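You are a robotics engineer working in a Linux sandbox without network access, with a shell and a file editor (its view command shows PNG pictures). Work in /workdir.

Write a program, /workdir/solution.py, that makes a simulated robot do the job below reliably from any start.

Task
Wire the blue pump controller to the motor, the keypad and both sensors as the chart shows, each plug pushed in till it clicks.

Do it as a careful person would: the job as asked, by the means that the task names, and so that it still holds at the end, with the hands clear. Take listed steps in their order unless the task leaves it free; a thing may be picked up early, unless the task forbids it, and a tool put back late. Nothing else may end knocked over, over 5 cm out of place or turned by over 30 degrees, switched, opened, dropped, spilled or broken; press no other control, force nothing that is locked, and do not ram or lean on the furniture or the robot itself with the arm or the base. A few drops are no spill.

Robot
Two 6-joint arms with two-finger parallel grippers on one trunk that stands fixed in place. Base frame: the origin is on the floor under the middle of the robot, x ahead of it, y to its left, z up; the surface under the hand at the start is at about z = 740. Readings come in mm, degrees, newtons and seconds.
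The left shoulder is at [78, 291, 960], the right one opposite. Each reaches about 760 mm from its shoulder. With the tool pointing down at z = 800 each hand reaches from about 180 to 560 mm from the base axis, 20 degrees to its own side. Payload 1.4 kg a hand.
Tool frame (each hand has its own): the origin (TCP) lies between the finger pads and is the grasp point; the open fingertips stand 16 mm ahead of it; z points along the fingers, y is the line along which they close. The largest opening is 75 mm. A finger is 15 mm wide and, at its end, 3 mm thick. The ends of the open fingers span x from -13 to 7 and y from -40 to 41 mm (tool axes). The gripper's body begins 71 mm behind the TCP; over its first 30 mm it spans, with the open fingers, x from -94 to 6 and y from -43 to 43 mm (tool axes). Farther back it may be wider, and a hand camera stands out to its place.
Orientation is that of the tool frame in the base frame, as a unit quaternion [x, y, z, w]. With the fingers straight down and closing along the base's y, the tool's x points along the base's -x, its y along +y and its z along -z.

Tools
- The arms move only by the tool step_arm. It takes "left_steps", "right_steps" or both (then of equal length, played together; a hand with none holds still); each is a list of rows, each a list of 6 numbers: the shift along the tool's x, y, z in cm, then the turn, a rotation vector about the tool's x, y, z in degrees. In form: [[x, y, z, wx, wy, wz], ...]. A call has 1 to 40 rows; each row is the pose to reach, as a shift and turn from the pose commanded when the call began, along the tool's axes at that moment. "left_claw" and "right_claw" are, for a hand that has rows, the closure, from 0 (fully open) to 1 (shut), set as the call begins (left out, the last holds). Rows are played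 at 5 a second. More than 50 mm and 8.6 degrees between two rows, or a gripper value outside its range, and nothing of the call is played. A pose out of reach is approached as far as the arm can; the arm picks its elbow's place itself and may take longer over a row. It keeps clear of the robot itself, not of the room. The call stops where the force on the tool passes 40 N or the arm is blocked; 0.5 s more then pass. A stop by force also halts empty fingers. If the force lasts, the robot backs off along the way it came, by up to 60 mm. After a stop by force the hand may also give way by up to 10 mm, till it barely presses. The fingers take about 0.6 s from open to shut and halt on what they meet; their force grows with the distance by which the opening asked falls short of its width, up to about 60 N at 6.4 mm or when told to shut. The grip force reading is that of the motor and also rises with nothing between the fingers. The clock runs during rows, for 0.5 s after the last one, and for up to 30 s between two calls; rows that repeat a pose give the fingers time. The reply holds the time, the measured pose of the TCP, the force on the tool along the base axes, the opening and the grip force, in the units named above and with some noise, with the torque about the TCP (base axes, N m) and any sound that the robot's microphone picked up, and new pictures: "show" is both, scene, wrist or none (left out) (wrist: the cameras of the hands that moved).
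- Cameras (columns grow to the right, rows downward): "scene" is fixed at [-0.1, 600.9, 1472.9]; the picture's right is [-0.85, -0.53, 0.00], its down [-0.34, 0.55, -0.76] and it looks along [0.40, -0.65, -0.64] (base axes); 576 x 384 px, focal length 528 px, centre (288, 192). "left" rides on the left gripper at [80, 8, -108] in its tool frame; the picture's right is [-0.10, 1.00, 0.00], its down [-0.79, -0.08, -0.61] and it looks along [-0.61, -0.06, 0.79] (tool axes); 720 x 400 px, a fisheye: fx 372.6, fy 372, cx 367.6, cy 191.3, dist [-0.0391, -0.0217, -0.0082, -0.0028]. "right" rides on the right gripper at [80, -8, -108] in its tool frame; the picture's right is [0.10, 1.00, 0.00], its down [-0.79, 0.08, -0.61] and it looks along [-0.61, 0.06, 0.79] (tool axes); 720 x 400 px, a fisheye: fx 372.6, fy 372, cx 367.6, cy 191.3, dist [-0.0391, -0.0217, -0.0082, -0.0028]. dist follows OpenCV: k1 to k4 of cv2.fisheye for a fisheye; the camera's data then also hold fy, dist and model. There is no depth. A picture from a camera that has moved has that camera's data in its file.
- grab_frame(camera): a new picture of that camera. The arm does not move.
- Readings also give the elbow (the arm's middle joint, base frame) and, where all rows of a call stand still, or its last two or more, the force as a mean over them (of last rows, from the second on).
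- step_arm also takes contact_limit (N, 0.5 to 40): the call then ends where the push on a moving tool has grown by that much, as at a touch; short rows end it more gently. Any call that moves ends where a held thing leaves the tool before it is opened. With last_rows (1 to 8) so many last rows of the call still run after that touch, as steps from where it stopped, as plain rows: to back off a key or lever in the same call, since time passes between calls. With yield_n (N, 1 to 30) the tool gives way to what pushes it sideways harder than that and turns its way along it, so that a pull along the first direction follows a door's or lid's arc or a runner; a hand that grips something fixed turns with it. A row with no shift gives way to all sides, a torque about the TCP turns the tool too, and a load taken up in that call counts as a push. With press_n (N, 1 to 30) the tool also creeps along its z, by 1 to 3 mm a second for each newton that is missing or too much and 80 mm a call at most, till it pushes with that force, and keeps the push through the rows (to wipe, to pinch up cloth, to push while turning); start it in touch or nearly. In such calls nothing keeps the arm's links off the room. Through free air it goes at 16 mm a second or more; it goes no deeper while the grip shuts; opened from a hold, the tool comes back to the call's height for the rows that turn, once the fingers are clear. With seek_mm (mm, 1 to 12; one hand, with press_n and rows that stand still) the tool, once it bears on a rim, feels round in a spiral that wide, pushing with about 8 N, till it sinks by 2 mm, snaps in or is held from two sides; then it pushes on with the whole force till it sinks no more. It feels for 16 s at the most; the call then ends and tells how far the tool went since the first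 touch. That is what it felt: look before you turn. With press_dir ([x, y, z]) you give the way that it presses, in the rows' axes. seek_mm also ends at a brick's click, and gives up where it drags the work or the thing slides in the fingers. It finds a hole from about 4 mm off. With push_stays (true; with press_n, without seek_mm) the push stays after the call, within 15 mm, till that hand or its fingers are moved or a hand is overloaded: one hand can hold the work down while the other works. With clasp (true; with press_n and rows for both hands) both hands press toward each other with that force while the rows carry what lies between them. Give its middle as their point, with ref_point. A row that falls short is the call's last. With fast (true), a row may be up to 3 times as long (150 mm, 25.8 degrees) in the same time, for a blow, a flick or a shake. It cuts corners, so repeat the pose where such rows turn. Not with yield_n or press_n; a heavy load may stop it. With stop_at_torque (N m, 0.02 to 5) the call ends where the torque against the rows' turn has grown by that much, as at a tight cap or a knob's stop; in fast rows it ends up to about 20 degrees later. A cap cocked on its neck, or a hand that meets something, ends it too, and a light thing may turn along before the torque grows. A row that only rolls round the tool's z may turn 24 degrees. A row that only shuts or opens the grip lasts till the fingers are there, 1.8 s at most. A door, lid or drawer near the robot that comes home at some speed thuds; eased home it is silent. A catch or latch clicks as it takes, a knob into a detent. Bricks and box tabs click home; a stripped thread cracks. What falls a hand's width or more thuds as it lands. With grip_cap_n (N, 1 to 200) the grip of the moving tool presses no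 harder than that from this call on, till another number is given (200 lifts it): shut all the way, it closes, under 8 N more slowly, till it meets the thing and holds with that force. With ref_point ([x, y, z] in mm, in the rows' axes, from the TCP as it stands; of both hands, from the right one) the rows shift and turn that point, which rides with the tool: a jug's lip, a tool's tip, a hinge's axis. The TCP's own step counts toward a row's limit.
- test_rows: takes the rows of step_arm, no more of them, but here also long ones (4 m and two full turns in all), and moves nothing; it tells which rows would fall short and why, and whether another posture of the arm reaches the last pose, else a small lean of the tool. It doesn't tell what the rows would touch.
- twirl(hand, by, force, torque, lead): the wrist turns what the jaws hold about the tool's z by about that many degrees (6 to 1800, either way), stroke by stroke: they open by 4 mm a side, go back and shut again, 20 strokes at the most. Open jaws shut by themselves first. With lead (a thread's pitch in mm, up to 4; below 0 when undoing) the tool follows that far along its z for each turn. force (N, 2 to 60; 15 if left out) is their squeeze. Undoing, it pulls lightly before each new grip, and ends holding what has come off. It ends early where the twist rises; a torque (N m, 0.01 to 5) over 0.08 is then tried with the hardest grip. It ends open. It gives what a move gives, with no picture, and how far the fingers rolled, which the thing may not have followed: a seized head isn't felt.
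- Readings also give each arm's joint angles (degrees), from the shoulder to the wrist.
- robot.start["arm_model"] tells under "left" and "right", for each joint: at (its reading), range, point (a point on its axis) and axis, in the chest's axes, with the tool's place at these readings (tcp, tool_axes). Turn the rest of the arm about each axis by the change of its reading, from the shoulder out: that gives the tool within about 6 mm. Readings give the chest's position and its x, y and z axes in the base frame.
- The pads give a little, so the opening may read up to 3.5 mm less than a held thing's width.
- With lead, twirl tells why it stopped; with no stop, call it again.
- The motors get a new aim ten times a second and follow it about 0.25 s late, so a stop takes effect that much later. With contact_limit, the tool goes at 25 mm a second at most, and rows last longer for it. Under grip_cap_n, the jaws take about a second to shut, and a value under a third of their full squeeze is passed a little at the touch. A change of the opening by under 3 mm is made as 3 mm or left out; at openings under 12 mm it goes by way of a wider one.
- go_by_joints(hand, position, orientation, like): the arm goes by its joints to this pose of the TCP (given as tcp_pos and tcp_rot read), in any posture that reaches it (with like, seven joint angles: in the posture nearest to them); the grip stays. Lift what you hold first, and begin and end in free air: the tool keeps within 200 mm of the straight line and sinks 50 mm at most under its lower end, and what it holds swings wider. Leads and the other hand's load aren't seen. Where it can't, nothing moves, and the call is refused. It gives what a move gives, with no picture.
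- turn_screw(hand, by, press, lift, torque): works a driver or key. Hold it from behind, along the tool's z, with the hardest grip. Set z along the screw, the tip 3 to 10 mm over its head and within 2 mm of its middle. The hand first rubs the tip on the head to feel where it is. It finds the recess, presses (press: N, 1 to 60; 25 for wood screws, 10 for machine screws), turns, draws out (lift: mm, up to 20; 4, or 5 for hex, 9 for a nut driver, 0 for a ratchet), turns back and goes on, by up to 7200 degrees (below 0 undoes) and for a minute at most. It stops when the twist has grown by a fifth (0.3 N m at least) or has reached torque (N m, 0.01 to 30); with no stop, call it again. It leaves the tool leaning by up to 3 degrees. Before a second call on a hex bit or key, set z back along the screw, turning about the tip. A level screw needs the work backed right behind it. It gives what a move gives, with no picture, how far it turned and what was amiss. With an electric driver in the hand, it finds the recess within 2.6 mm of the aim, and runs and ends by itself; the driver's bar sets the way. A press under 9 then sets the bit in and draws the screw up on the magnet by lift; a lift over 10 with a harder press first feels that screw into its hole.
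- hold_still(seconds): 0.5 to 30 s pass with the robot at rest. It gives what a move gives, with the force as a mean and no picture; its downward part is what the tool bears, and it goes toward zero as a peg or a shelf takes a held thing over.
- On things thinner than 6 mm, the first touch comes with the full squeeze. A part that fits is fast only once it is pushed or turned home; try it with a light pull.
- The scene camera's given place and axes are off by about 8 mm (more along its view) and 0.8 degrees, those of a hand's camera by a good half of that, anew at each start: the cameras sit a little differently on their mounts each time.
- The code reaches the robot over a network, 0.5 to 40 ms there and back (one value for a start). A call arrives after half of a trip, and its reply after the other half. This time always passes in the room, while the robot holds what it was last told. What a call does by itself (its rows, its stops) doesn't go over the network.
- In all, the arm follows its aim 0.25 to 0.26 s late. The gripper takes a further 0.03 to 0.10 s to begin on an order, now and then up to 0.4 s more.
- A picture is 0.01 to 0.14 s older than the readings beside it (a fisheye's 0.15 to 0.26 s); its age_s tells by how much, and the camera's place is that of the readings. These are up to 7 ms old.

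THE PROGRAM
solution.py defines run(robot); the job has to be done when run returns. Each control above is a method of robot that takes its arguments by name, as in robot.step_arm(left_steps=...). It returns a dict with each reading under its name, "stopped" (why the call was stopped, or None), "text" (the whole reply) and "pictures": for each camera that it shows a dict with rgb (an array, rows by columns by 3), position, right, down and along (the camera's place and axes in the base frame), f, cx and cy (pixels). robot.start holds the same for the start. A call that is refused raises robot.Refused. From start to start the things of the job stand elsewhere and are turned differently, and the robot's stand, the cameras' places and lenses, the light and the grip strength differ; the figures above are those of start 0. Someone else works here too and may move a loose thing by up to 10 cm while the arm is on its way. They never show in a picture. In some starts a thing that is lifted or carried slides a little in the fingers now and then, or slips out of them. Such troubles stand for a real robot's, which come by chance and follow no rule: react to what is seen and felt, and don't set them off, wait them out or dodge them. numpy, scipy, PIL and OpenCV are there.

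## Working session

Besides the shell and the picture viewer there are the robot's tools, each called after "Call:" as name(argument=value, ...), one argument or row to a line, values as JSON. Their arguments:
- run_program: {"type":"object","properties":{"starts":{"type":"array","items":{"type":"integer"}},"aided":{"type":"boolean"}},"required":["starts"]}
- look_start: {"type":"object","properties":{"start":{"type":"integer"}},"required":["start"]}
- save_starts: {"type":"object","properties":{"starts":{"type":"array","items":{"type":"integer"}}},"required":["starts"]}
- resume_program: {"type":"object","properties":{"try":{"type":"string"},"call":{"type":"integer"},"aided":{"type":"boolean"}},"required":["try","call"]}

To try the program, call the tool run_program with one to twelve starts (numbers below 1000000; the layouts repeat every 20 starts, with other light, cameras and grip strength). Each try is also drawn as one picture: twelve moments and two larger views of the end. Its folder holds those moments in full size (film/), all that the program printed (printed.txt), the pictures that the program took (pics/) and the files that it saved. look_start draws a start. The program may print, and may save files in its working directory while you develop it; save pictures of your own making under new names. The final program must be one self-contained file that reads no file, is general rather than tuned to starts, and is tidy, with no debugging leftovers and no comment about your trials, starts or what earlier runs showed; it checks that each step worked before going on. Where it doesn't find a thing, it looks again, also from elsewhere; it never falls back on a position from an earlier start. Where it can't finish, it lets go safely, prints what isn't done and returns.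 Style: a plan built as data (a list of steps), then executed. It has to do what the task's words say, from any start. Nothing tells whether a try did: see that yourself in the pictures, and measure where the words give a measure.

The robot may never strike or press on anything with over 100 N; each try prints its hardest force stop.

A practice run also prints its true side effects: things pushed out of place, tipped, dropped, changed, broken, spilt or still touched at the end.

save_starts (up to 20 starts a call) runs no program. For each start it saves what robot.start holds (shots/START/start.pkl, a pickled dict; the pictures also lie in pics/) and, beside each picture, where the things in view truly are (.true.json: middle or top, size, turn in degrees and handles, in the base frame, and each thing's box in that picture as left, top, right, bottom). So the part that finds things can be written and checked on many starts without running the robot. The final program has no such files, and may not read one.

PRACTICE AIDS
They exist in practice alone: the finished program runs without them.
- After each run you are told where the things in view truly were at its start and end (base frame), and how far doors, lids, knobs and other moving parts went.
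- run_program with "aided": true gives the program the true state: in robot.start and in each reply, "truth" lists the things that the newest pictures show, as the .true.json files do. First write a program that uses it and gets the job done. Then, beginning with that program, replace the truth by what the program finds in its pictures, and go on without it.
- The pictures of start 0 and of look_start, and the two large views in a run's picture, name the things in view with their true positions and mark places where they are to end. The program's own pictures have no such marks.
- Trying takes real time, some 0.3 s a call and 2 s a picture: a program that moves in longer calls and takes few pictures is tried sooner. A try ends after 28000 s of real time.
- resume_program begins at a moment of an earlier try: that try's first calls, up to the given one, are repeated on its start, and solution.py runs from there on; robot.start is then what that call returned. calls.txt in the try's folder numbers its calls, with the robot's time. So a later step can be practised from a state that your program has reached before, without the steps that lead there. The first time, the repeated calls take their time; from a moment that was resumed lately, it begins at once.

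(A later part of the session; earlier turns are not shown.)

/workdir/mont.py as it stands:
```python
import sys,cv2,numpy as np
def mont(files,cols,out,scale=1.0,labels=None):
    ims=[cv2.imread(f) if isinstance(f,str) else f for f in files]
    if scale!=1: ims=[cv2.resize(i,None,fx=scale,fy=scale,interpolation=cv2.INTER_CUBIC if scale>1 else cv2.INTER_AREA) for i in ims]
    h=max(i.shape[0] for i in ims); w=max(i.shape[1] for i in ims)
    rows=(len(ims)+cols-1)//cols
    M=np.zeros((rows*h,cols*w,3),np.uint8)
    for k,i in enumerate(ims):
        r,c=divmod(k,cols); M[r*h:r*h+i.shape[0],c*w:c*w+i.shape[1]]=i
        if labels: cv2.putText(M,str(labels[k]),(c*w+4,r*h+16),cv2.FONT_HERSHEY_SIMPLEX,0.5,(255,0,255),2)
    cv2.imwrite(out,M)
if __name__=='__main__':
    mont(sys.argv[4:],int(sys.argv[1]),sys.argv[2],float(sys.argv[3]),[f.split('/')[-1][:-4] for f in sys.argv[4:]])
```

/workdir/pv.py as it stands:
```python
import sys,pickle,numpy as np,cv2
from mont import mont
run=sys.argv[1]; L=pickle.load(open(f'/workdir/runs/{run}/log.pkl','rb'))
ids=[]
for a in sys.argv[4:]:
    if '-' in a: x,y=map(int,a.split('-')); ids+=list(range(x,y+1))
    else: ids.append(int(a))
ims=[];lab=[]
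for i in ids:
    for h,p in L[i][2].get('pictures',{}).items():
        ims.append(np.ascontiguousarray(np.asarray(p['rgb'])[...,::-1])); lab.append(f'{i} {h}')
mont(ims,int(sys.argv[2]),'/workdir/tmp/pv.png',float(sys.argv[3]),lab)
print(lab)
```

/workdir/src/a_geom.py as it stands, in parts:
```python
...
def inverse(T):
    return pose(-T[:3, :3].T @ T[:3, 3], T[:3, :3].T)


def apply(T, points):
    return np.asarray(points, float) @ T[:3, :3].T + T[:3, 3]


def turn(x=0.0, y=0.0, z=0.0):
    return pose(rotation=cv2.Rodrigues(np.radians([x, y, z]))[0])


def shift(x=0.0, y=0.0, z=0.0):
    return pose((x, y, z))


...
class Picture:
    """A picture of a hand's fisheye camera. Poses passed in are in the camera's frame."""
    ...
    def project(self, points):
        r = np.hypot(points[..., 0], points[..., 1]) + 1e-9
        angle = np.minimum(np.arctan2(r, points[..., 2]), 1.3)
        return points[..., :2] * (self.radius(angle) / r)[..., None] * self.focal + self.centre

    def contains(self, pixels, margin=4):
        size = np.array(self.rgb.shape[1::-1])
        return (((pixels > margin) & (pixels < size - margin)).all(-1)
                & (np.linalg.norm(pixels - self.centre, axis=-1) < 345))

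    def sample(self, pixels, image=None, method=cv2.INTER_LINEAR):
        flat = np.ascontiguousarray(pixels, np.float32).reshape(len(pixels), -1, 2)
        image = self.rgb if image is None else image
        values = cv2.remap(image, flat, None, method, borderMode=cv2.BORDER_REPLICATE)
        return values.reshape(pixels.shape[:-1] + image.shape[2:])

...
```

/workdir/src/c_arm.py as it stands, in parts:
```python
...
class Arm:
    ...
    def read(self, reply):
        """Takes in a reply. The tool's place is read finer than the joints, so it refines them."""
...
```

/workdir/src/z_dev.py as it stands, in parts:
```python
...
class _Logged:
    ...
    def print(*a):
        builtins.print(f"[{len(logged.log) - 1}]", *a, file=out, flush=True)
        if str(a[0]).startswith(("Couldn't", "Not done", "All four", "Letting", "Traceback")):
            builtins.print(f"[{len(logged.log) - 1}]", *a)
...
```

Call:
run_program(
  starts=[0,1,14,15,16,17,18,19],
  aided=true,
)

```text
start 0: the program ran to its end; ended at 74 s after 22 calls; force stops 0; side effects: none; picture: runs/017_start0/film.png
truly, at the start (base frame, mm): red lead middle [351.0, 233.0, 742.0]; red plug middle [323.0, 103.0, 748.0], turned 177.0 degrees; red plug middle [367.0, 101.0, 748.0], turned 177.0 degrees; yellow lead middle [426.0, 293.0, 743.0]; yellow plug middle [422.0, 184.0, 747.0], turned -170.0 degrees; yellow plug middle [465.0, 192.0, 747.0], turned -170.0 degrees; blue lead middle [426.0, -41.0, 743.0]; blue plug middle [421.0, 66.0, 747.0], turned -9.0 degrees; blue plug middle [465.0, 59.0, 747.0], turned -10.0 degrees; white lead middle [455.0, -206.0, 743.0]; white plug middle [421.0, -78.0, 747.0], turned 6.0 degrees; white plug middle [465.0, -74.0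, 747.0], turned 5.0 degrees
truly, at the end (base frame, mm): red lead middle [351.0, 233.0, 742.0]; red plug middle [323.0, 103.0, 748.0], turned 177.0 degrees; red plug middle [367.0, 101.0, 748.0], turned 177.0 degrees; yellow lead middle [426.0, 293.0, 743.0]; yellow plug middle [422.0, 184.0, 747.0], turned -170.0 degrees; yellow plug middle [465.0, 192.0, 747.0], turned -170.0 degrees; blue lead middle [426.0, -41.0, 743.0]; blue plug middle [421.0, 66.0, 747.0], turned -9.0 degrees; blue plug middle [465.0, 59.0, 747.0], turned -10.0 degrees; white lead middle [455.0, -206.0, 743.0]; white plug middle [421.0, -78.0, 747.0], turned 6.0 degrees; white plug middle [465.0, -74.0, 747.0], turned 5.0 degrees
[22] All four leads are plugged in.

start 1: the program ran to its end; ended at 74 s after 22 calls; force stops 0; side effects: none; picture: runs/017_start1/film.png
truly, at the start (base frame, mm): red lead middle [257.0, 322.0, 741.0]; red plug middle [309.0, 200.0, 748.0], turned -147.0 degrees; red plug middle [346.0, 224.0, 748.0], turned -147.0 degrees; yellow lead middle [498.0, 180.0, 743.0]; yellow plug middle [436.0, 94.0, 747.0], turned 151.0 degrees; yellow plug middle [474.0, 72.0, 747.0], turned 151.0 degrees; blue lead middle [406.0, -157.0, 743.0]; blue plug middle [398.0, -50.0, 747.0], turned -7.0 degrees; blue plug middle [442.0, -56.0, 747.0], turned -7.0 degrees; white lead middle [320.0, -84.0, 742.0]; white plug middle [293.0, 45.0, 747.0], turned 2.0 degrees; white plug middle [337.0, 47.0, 747.0], turned 2.0 degrees
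truly, at the end (base frame, mm): red lead middle [257.0, 322.0, 741.0]; red plug middle [309.0, 200.0, 748.0], turned -147.0 degrees; red plug middle [346.0, 224.0, 748.0], turned -147.0 degrees; yellow lead middle [498.0, 180.0, 743.0]; yellow plug middle [436.0, 94.0, 747.0], turned 151.0 degrees; yellow plug middle [474.0, 72.0, 747.0], turned 151.0 degrees; blue lead middle [406.0, -157.0, 743.0]; blue plug middle [398.0, -50.0, 747.0], turned -7.0 degrees; blue plug middle [442.0, -56.0, 747.0], turned -7.0 degrees; white lead middle [320.0, -84.0, 742.0]; white plug middle [293.0, 45.0, 747.0], turned 2.0 degrees; white plug middle [337.0, 47.0, 747.0], turned 2.0 degrees
[22] All four leads are plugged in.

start 14: the program ran to its end; ended at 2 s after 1 calls; force stops 0; side effects: none; picture: runs/017_start14/film.png
truly, at the start (base frame, mm): red lead middle [256.0, 297.0, 741.0]; red plug middle [292.0, 168.0, 748.0], turned -155.0 degrees; red plug middle [332.0, 187.0, 748.0], turned -155.0 degrees; yellow lead middle [477.0, 253.0, 743.0]; yellow plug middle [418.0, 161.0, 747.0], turned 159.0 degrees; yellow plug middle [459.0, 146.0, 747.0], turned 159.0 degrees; blue lead middle [455.0, -59.0, 743.0]; blue plug middle [442.0, 47.0, 747.0], turned -5.0 degrees; blue plug middle [486.0, 43.0, 747.0], turned -5.0 degrees; white lead middle [273.0, -36.0, 742.0]; white plug middle [291.0, 94.0, 747.0], turned -18.0 degrees; white plug middle [333.0, 81.0, 747.0], turned -18.0 degrees
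truly, at the end (base frame, mm): red lead middle [256.0, 297.0, 741.0]; red plug middle [292.0, 168.0, 748.0], turned -155.0 degrees; red plug middle [332.0, 187.0, 748.0], turned -155.0 degrees; yellow lead middle [477.0, 253.0, 743.0]; yellow plug middle [418.0, 161.0, 747.0], turned 159.0 degrees; yellow plug middle [459.0, 146.0, 747.0], turned 159.0 degrees; blue lead middle [455.0, -59.0, 743.0]; blue plug middle [442.0, 47.0, 747.0], turned -5.0 degrees; blue plug middle [486.0, 43.0, 747.0], turned -5.0 degrees; white lead middle [273.0, -36.0, 742.0]; white plug middle [291.0, 94.0, 747.0], turned -18.0 degrees; white plug middle [333.0, 81.0, 747.0], turned -18.0 degrees
[0] Couldn't x: the right arm doesn't reach [ 270.  -31. 1013.]
[0] Couldn't x: the right arm doesn't reach [ 270.  -31. 1013.]
[0] Couldn't x: the right arm doesn't reach [ 270.  -31. 1013.]
[0] Couldn't x: the right arm doesn't reach [ 270.  -31. 1013.]
[0] Couldn't x: the right arm doesn't reach [ 270.  -31. 1013.]
[0] Couldn't x: the right arm doesn't reach [ 270.  -31. 1013.]
[0] Couldn't x: the right arm doesn't reach [ 270.  -31. 1013.]
[0] Couldn't x: the right arm doesn't reach [ 270.  -31. 1013.]
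[1] Couldn't x: the right arm doesn't reach [ 272.  -30. 1011.]
[1] Couldn't x: the right arm doesn't reach [ 272.  -30. 1011.]
[1] Couldn't x: the right arm doesn't reach [ 272.  -30. 1011.]
[1] Couldn't x: the right arm doesn't reach [ 272.  -30. 1011.]
[1] Couldn't x: the right arm doesn't reach [ 268.  -29. 1012.]
[1] Couldn't x: the right arm doesn't reach [ 268.  -29. 1012.]
[1] Couldn't x: the right arm doesn't reach [ 268.  -29. 1012.]
[1] Couldn't x: the right arm doesn't reach [ 268.  -29. 1012.]
[1] Not done: x; x; x; x

start 15: the program ran to its end; ended at 73 s after 22 calls; force stops 0; side effects: none; picture: runs/017_start15/film.png
truly, at the start (base frame, mm): red lead middle [283.0, 234.0, 742.0]; red plug middle [252.0, 105.0, 748.0], turned 176.0 degrees; red plug middle [296.0, 102.0, 748.0], turned 176.0 degrees; yellow lead middle [384.0, 197.0, 743.0]; yellow plug middle [376.0, 88.0, 747.0], turned -172.0 degrees; yellow plug middle [420.0, 94.0, 747.0], turned -172.0 degrees; blue lead middle [370.0, -92.0, 743.0]; blue plug middle [360.0, 15.0, 747.0], turned -6.0 degrees; blue plug middle [404.0, 10.0, 747.0], turned -6.0 degrees; white lead middle [296.0, -185.0, 743.0]; white plug middle [320.0, -57.0, 747.0], turned -20.0 degrees; white plug middle [362.0, -70.0, 748.0], turned -22.0 degrees
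truly, at the end (base frame, mm): red lead middle [283.0, 234.0, 742.0]; red plug middle [252.0, 105.0, 748.0], turned 176.0 degrees; red plug middle [296.0, 102.0, 748.0], turned 176.0 degrees; yellow lead middle [384.0, 197.0, 743.0]; yellow plug middle [376.0, 88.0, 747.0], turned -172.0 degrees; yellow plug middle [420.0, 94.0, 747.0], turned -172.0 degrees; blue lead middle [370.0, -92.0, 743.0]; blue plug middle [360.0, 15.0, 747.0], turned -6.0 degrees; blue plug middle [404.0, 10.0, 747.0], turned -6.0 degrees; white lead middle [296.0, -185.0, 743.0]; white plug middle [320.0, -57.0, 747.0], turned -20.0 degrees; white plug middle [362.0, -70.0, 748.0], turned -22.0 degrees
[22] All four leads are plugged in.

start 16: the program ran to its end; ended at 73 s after 22 calls; force stops 0; side effects: none; picture: runs/017_start16/film.png
truly, at the start (base frame, mm): red lead middle [294.0, 280.0, 742.0]; red plug middle [284.0, 147.0, 748.0], turned -175.0 degrees; red plug middle [328.0, 152.0, 748.0], turned -175.0 degrees; yellow lead middle [367.0, 151.0, 743.0]; yellow plug middle [386.0, 42.0, 747.0], turned -152.0 degrees; yellow plug middle [425.0, 63.0, 747.0], turned -152.0 degrees; blue lead middle [361.0, -161.0, 745.0]; blue plug middle [366.0, -48.0, 747.0], turned -10.0 degrees; blue plug middle [406.0, -72.0, 747.0], turned -8.0 degrees; white lead middle [325.0, -186.0, 742.0]; white plug middle [263.0, -71.0, 747.0], turned 19.0 degrees; white plug middle [304.0, -56.0, 747.0], turned 15.0 degrees
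truly, at the end (base frame, mm): red lead middle [294.0, 280.0, 742.0]; red plug middle [284.0, 147.0, 748.0], turned -175.0 degrees; red plug middle [328.0, 152.0, 748.0], turned -175.0 degrees; yellow lead middle [367.0, 151.0, 743.0]; yellow plug middle [386.0, 42.0, 747.0], turned -152.0 degrees; yellow plug middle [425.0, 63.0, 747.0], turned -152.0 degrees; blue lead middle [361.0, -161.0, 745.0]; blue plug middle [366.0, -48.0, 747.0], turned -10.0 degrees; blue plug middle [406.0, -72.0, 747.0], turned -8.0 degrees; white lead middle [325.0, -186.0, 742.0]; white plug middle [263.0, -71.0, 747.0], turned 19.0 degrees; white plug middle [304.0, -56.0, 747.0], turned 15.0 degrees
[22] All four leads are plugged in.

start 17: the program ran to its end; ended at 0 s after 0 calls; force stops 0; side effects: none; picture: runs/017_start17/film.png
truly, at the start (base frame, mm): red lead middle [317.0, 129.0, 742.0]; red plug middle [290.0, -1.0, 748.0], turned 178.0 degrees; red plug middle [334.0, -3.0, 748.0], turned 178.0 degrees; yellow lead middle [497.0, 139.0, 743.0]; yellow plug middle [440.0, 46.0, 747.0], turned 160.0 degrees; yellow plug middle [482.0, 31.0, 747.0], turned 160.0 degrees; blue lead middle [402.0, -177.0, 743.0]; blue plug middle [383.0, -71.0, 747.0], turned -2.0 degrees; blue plug middle [427.0, -73.0, 747.0], turned -2.0 degrees; white lead middle [294.0, -316.0, 742.0]; white plug middle [274.0, -186.0, 747.0], turned -1.0 degrees; white plug middle [318.0, -186.0, 747.0], turned -1.0 degrees
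truly, at the end (base frame, mm): red lead middle [317.0, 129.0, 742.0]; red plug middle [290.0, -1.0, 748.0], turned 178.0 degrees; red plug middle [334.0, -3.0, 748.0], turned 178.0 degrees; yellow lead middle [497.0, 139.0, 743.0]; yellow plug middle [440.0, 46.0, 747.0], turned 160.0 degrees; yellow plug middle [482.0, 31.0, 747.0], turned 160.0 degrees; blue lead middle [402.0, -177.0, 743.0]; blue plug middle [383.0, -71.0, 747.0], turned -2.0 degrees; blue plug middle [427.0, -73.0, 747.0], turned -2.0 degrees; white lead middle [294.0, -316.0, 742.0]; white plug middle [274.0, -186.0, 747.0], turned -1.0 degrees; white plug middle [318.0, -186.0, 747.0], turned -1.0 degrees
[0] Couldn't x: the right arm doesn't reach [ 295. -265. 1031.]
[0] Couldn't x: the right arm doesn't reach [ 295. -265. 1031.]
[0] Couldn't x: the right arm doesn't reach [ 295. -265. 1031.]
[0] Couldn't x: the right arm doesn't reach [ 295. -265. 1031.]
[0] Couldn't x: the right arm doesn't reach [ 295. -265. 1031.]
[0] Couldn't x: the right arm doesn't reach [ 295. -265. 1031.]
[0] Couldn't x: the right arm doesn't reach [ 295. -265. 1031.]
[0] Couldn't x: the right arm doesn't reach [ 295. -265. 1031.]
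[0] Couldn't x: the left arm doesn't reach [ 263.   72. 1025.]
[0] Couldn't x: the left arm doesn't reach [ 263.   72. 1025.]
[0] Couldn't x: the left arm doesn't reach [ 263.   72. 1025.]
[0] Couldn't x: the left arm doesn't reach [ 263.   72. 1025.]
[0] Couldn't x: the left arm doesn't reach [ 263.   72. 1025.]
[0] Couldn't x: the left arm doesn't reach [ 263.   72. 1025.]
[0] Couldn't x: the left arm doesn't reach [ 263.   72. 1025.]
[0] Couldn't x: the left arm doesn't reach [ 263.   72. 1025.]
[0] Not done: x; x; x; x

start 18: the program ran to its end; ended at 75 s after 22 calls; force stops 0; side effects: none; picture: runs/017_start18/film.png
truly, at the start (base frame, mm): red lead middle [320.0, 186.0, 742.0]; red plug middle [285.0, 58.0, 748.0], turned 174.0 degrees; red plug middle [329.0, 54.0, 748.0], turned 174.0 degrees; yellow lead middle [421.0, 305.0, 743.0]; yellow plug middle [402.0, 198.0, 747.0], turned -178.0 degrees; yellow plug middle [446.0, 199.0, 747.0], turned -178.0 degrees; blue lead middle [421.0, -26.0, 743.0]; blue plug middle [409.0, 80.0, 747.0], turned -5.0 degrees; blue plug middle [453.0, 76.0, 747.0], turned -5.0 degrees; white lead middle [348.0, -256.0, 742.0]; white plug middle [326.0, -126.0, 747.0], turned 0.0 degrees; white plug middle [371.0, -126.0, 747.0], turned 0.0 degrees
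truly, at the end (base frame, mm): red lead middle [320.0, 186.0, 742.0]; red plug middle [285.0, 58.0, 748.0], turned 174.0 degrees; red plug middle [329.0, 54.0, 748.0], turned 174.0 degrees; yellow lead middle [421.0, 305.0, 743.0]; yellow plug middle [402.0, 198.0, 747.0], turned -178.0 degrees; yellow plug middle [446.0, 199.0, 747.0], turned -178.0 degrees; blue lead middle [421.0, -26.0, 743.0]; blue plug middle [409.0, 80.0, 747.0], turned -5.0 degrees; blue plug middle [453.0, 76.0, 747.0], turned -5.0 degrees; white lead middle [348.0, -256.0, 742.0]; white plug middle [326.0, -126.0, 747.0], turned 0.0 degrees; white plug middle [371.0, -126.0, 747.0], turned 0.0 degrees
[22] All four leads are plugged in.

start 19: the program ran to its end; ended at 75 s after 22 calls; force stops 0; side effects: none; picture: runs/017_start19/film.png
truly, at the start (base frame, mm): red lead middle [283.0, 41.0, 742.0]; red plug middle [316.0, -87.0, 748.0], turned -156.0 degrees; red plug middle [357.0, -70.0, 748.0], turned -156.0 degrees; yellow lead middle [428.0, 57.0, 743.0]; yellow plug middle [404.0, -49.0, 747.0], turned 179.0 degrees; yellow plug middle [448.0, -50.0, 747.0], turned 179.0 degrees; blue lead middle [394.0, -389.0, 743.0]; blue plug middle [376.0, -284.0, 747.0], turned -2.0 degrees; blue plug middle [420.0, -285.0, 747.0], turned -2.0 degrees; white lead middle [342.0, -333.0, 742.0]; white plug middle [327.0, -202.0, 747.0], turned -3.0 degrees; white plug middle [371.0, -205.0, 747.0], turned -3.0 degrees
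truly, at the end (base frame, mm): red lead middle [283.0, 41.0, 742.0]; red plug middle [316.0, -87.0, 748.0], turned -156.0 degrees; red plug middle [357.0, -70.0, 748.0], turned -156.0 degrees; yellow lead middle [428.0, 57.0, 743.0]; yellow plug middle [404.0, -49.0, 747.0], turned 179.0 degrees; yellow plug middle [448.0, -50.0, 747.0], turned 179.0 degrees; blue lead middle [394.0, -389.0, 743.0]; blue plug middle [376.0, -284.0, 747.0], turned -2.0 degrees; blue plug middle [420.0, -285.0, 747.0], turned -2.0 degrees; white lead middle [342.0, -333.0, 742.0]; white plug middle [327.0, -202.0, 747.0], turned -3.0 degrees; white plug middle [371.0, -205.0, 747.0], turned -3.0 degrees
[22] All four leads are plugged in.
```

```bash
cd /workdir; cat > t22.py <<'E'
from dev import *
import re,os
def load(run):
    L=pickle.load(open(f'/workdir/runs/{run}/log.pkl','rb')); txt=open(f'/workdir/runs/{run}/out.txt').read()
    V=[]
    for m in re.finditer(r'\[(\d+)\] CAM (.*)',txt):
        r=L[int(m[1])][2]; h=list(r['pictures'])[0]
        V.append((h,Picture(r['pictures'][h]),np.array(eval(m[2])),r))
    c=re.findall(r"'controller': array\(\[(.*?)\]\)",txt)
    return V,np.array(eval(c[-1])) if c else None
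if __name__=='__main__':
    ims=[];lab=[]
    for s in range(20):
        run=[r for r in (f'016_start{s}',f'017_start{s}') if os.path.exists('runs/'+r)][0]
        V,c=load(run)
        if not V: continue
        print(s,c, [l for l in open(f'runs/{run}/out.txt') if 'unreach' in l])
        k=1.7
        x,y=np.meshgrid(np.arange(20,-370,-k),np.arange(440,-440,-k),indexing='ij')
        C=shift(c[0],c[1],742)@turn(z=c[2])
        P=apply(C,np.stack([x,y,0*x],-1)); im=np.zeros(x.shape+(3,),np.float32); best=np.full(x.shape,1e9)
        for h,p,cam,r in V:
            px=p.project(apply(inverse(cam),P)); cost=np.linalg.norm(px-(360,110),axis=-1)+1000*(px[...,1]>165)*(abs(px[...,0]-365)>60)+2000*(px[...,1]>290)+1e10*~p.contains(px)
            m=cost<best; im[m]=p.sample(px)[m]; best[m]=cost[m]
        im=np.ascontiguousarray(im[...,::-1].astype(np.uint8))
        for y0,y1,d,col in((72,190,175,(0,255,255)),(-72,-190,175,(255,100,0)),(24,310,195,(0,0,255)),(-24,-310,195,(255,255,255))):
            t=np.linspace(0,np.pi,40); pts=np.stack([(y0+y1)/2+(y0-y1)/2*np.cos(t),-42-(d-42)*np.sin(t)],-1)
            for a in pts: cv2.circle(im,(int((440-a[0])/k),int((20-a[1])/k)),1,col,-1)
        ims.append(im);lab.append(s)
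    mont(ims,3,'tmp/maps.png',1,lab)
E
python3 t22.py
```

```text
0 [540.11  40.85  -1.13] []
1 [539.23  39.93  -1.1 ] []
3 [496.72 -54.15  -0.5 ] []
5 [547.44  -7.75  -0.97] []
6 [490.35  44.46  -0.88] []
7 [487.7  -46.88   0.59] []
8 [490.18 -92.1    0.92] []
9 [541.03  70.57  -3.16] []
10 [494.75 -59.49  -0.77] []
11 [533.46 -67.1   -2.02] []
12 [484.47  55.56   0.72] []
13 [480.72 -98.69   0.12] []
15 [490.09   8.42   1.11] []
16 [482.    58.56   1.04] []
18 [491.5   40.88  -1.17] []
19 [ 487.01 -131.65   -3.66] []
```

View /workdir/tmp/maps.png

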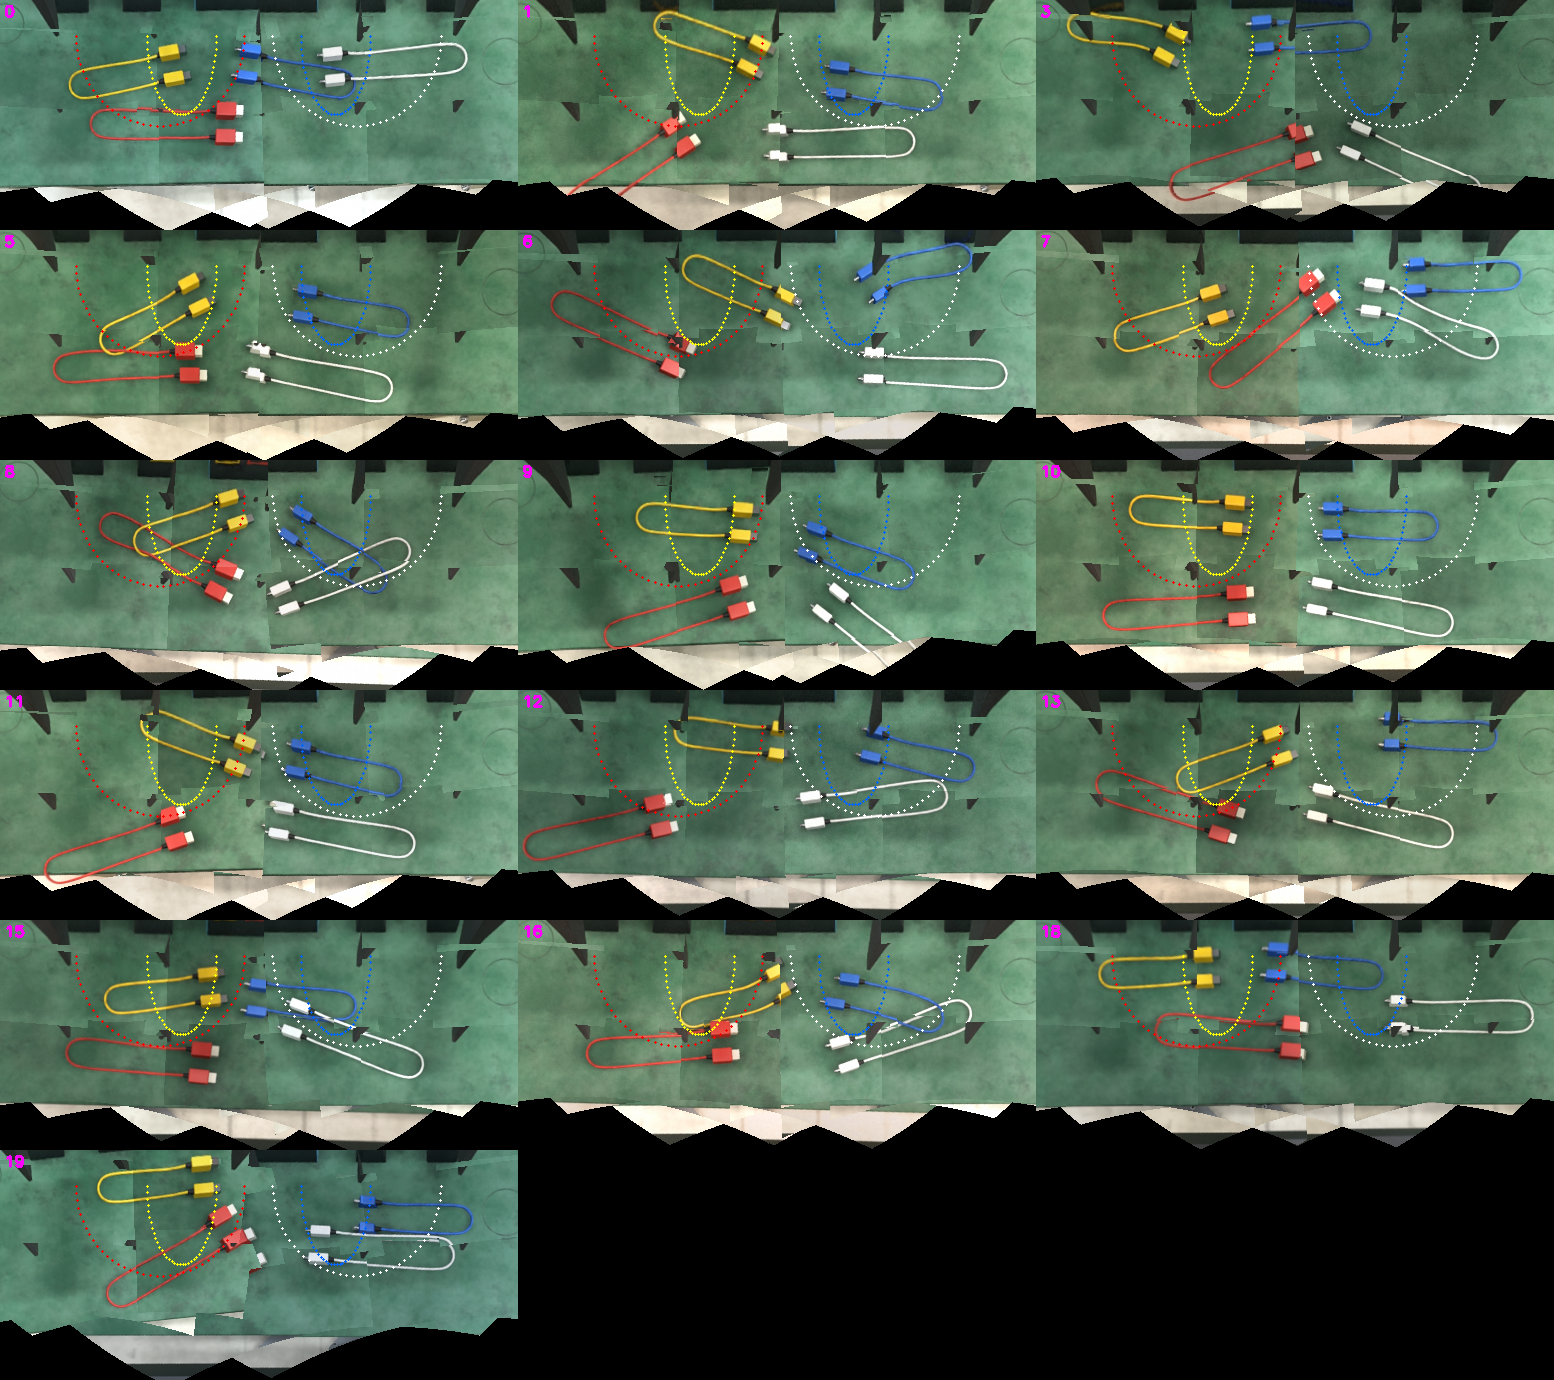

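```bash
cd /workdir; python3 pv.py 015_start1 3 0.75 59 117 170 236 274 283; cp tmp/pv.png tmp/a.png; grep -n "seen" runs/015_start0/out.txt | head -4 | cut -c1-60; python3 pv.py 015_start0 3 0.75 92 148 115 $(grep "seen" runs/015_start0/out.txt | sed -n 2p | sed 's/^\[\([0-9]*\)\].*/\1/'); python3 mont.py 1 tmp/b.png 1 tmp/a.png tmp/pv.png; python3 - <<'E'
import pickle
L=pickle.load(open('/workdir/runs/015_start1/log.pkl','rb'))
for i in (59,117,170,236,274,283):
    print(i,[(t['name'],t['corners']) for t in L[i][2]['truth'] if 'lead' in t['name']])
E
```

```text
['59 left', '117 right', '170 left', '236 right', '274 left', '283 right']
19:[16] seen [('red', array([368.,  96.]), -95, np.False_, 2
42:[38] seen [('blue', array([466.,  50.]), 78, np.False_, 2
65:[67] seen [('blue', array([422.,  60.]), 81, np.False_, 2
88:[92] seen [('blue', array([398., -16.]), 58, np.False_, 2
['92 right', '148 left', '115 left', '38 left']
59 [('red lead', [[332.0, 245.0, 748.0], [222.0, 407.0, 738.0], [194.0, 388.0, 733.0], [296.0, 221.0, 748.0]]), ('yellow lead', [[500.0, 239.0, 784.0], [374.0, 306.0, 746.0], [346.0, 287.0, 742.0], [404.0, 158.0, 747.0]]), ('blue lead', [[438.0, -79.0, 747.0], [395.0, -74.0, 747.0], [381.0, -219.0, 742.0], [415.0, -223.0, 742.0]]), ('white lead', [[340.0, -173.0, 742.0], [338.0, 23.0, 747.0], [294.0, 22.0, 747.0], [306.0, -174.0, 742.0]])]
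117 [('red lead', [[323.0, 273.0, 748.0], [194.0, 410.0, 722.0], [168.0, 389.0, 716.0], [288.0, 233.0, 748.0]]), ('yellow lead', [[500.0, 122.0, 784.0], [500.0, 239.0, 784.0], [372.0, 193.0, 745.0], [368.0, 151.0, 745.0]]), ('blue lead', [[500.0, -139.0, 784.0], [414.0, -30.0, 747.0], [339.0, -150.0, 746.0], [364.0, -179.0, 749.0]]), ('white lead', [[336.0, -173.0, 742.0], [338.0, 23.0, 747.0], [294.0, 22.0, 747.0], [302.0, -174.0, 742.0]])]
170 [('red lead', [[500.0, 360.0, 783.0], [324.0, 438.0, 743.0], [292.0, 415.0, 742.0], [301.0, 228.0, 748.0]]), ('yellow lead', [[500.0, 122.0, 784.0], [500.0, 239.0, 784.0], [372.0, 193.0, 745.0], [368.0, 151.0, 745.0]]), ('blue lead', [[500.0, -139.0, 784.0], [500.0, -21.0, 785.0], [369.0, -58.0, 746.0], [369.0, -101.0, 744.0]]), ('white lead', [[335.0, -173.0, 742.0], [338.0, 23.0, 747.0], [294.0, 22.0, 747.0], [301.0, -174.0, 742.0]])]
236 [('red lead', [[500.0, 74.0, 784.0], [500.0, 360.0, 784.0], [446.0, 336.0, 769.0], [437.0, 103.0, 770.0]]), ('yellow lead', [[500.0, 122.0, 784.0], [500.0, 239.0, 784.0], [372.0, 193.0, 745.0], [368.0, 151.0, 744.0]]), ('blue lead', [[500.0, -139.0, 784.0], [500.0, -21.0, 785.0], [369.0, -58.0, 746.0], [369.0, -101.0, 744.0]]), ('white lead', [[500.0, -259.0, 784.0], [299.0, 15.0, 747.0], [299.0, 15.0, 747.0], [476.0, -257.0, 779.0]])]
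274 [('red lead', [[500.0, 74.0, 784.0], [500.0, 360.0, 784.0], [446.0, 336.0, 769.0], [437.0, 103.0, 770.0]]), ('yellow lead', [[500.0, 122.0, 784.0], [500.0, 239.0, 784.0], [372.0, 193.0, 745.0], [368.0, 151.0, 744.0]]), ('blue lead', [[500.0, -139.0, 784.0], [500.0, -21.0, 785.0], [369.0, -58.0, 745.0], [369.0, -101.0, 744.0]]), ('white lead', [[500.0, -259.0, 784.0], [500.0, 28.0, 784.0], [446.0, 3.0, 772.0], [446.0, -235.0, 771.0]])]
283 [('red lead', [[500.0, 74.0, 784.0], [500.0, 360.0, 784.0], [446.0, 336.0, 769.0], [437.0, 103.0, 770.0]]), ('yellow lead', [[500.0, 122.0, 784.0], [500.0, 239.0, 784.0], [372.0, 193.0, 745.0], [368.0, 151.0, 744.0]]), ('blue lead', [[500.0, -139.0, 784.0], [500.0, -21.0, 785.0], [369.0, -58.0, 745.0], [369.0, -101.0, 744.0]]), ('white lead', [[500.0, -259.0, 784.0], [500.0, 28.0, 784.0], [446.0, 3.0, 772.0], [446.0, -235.0, 771.0]])]
```

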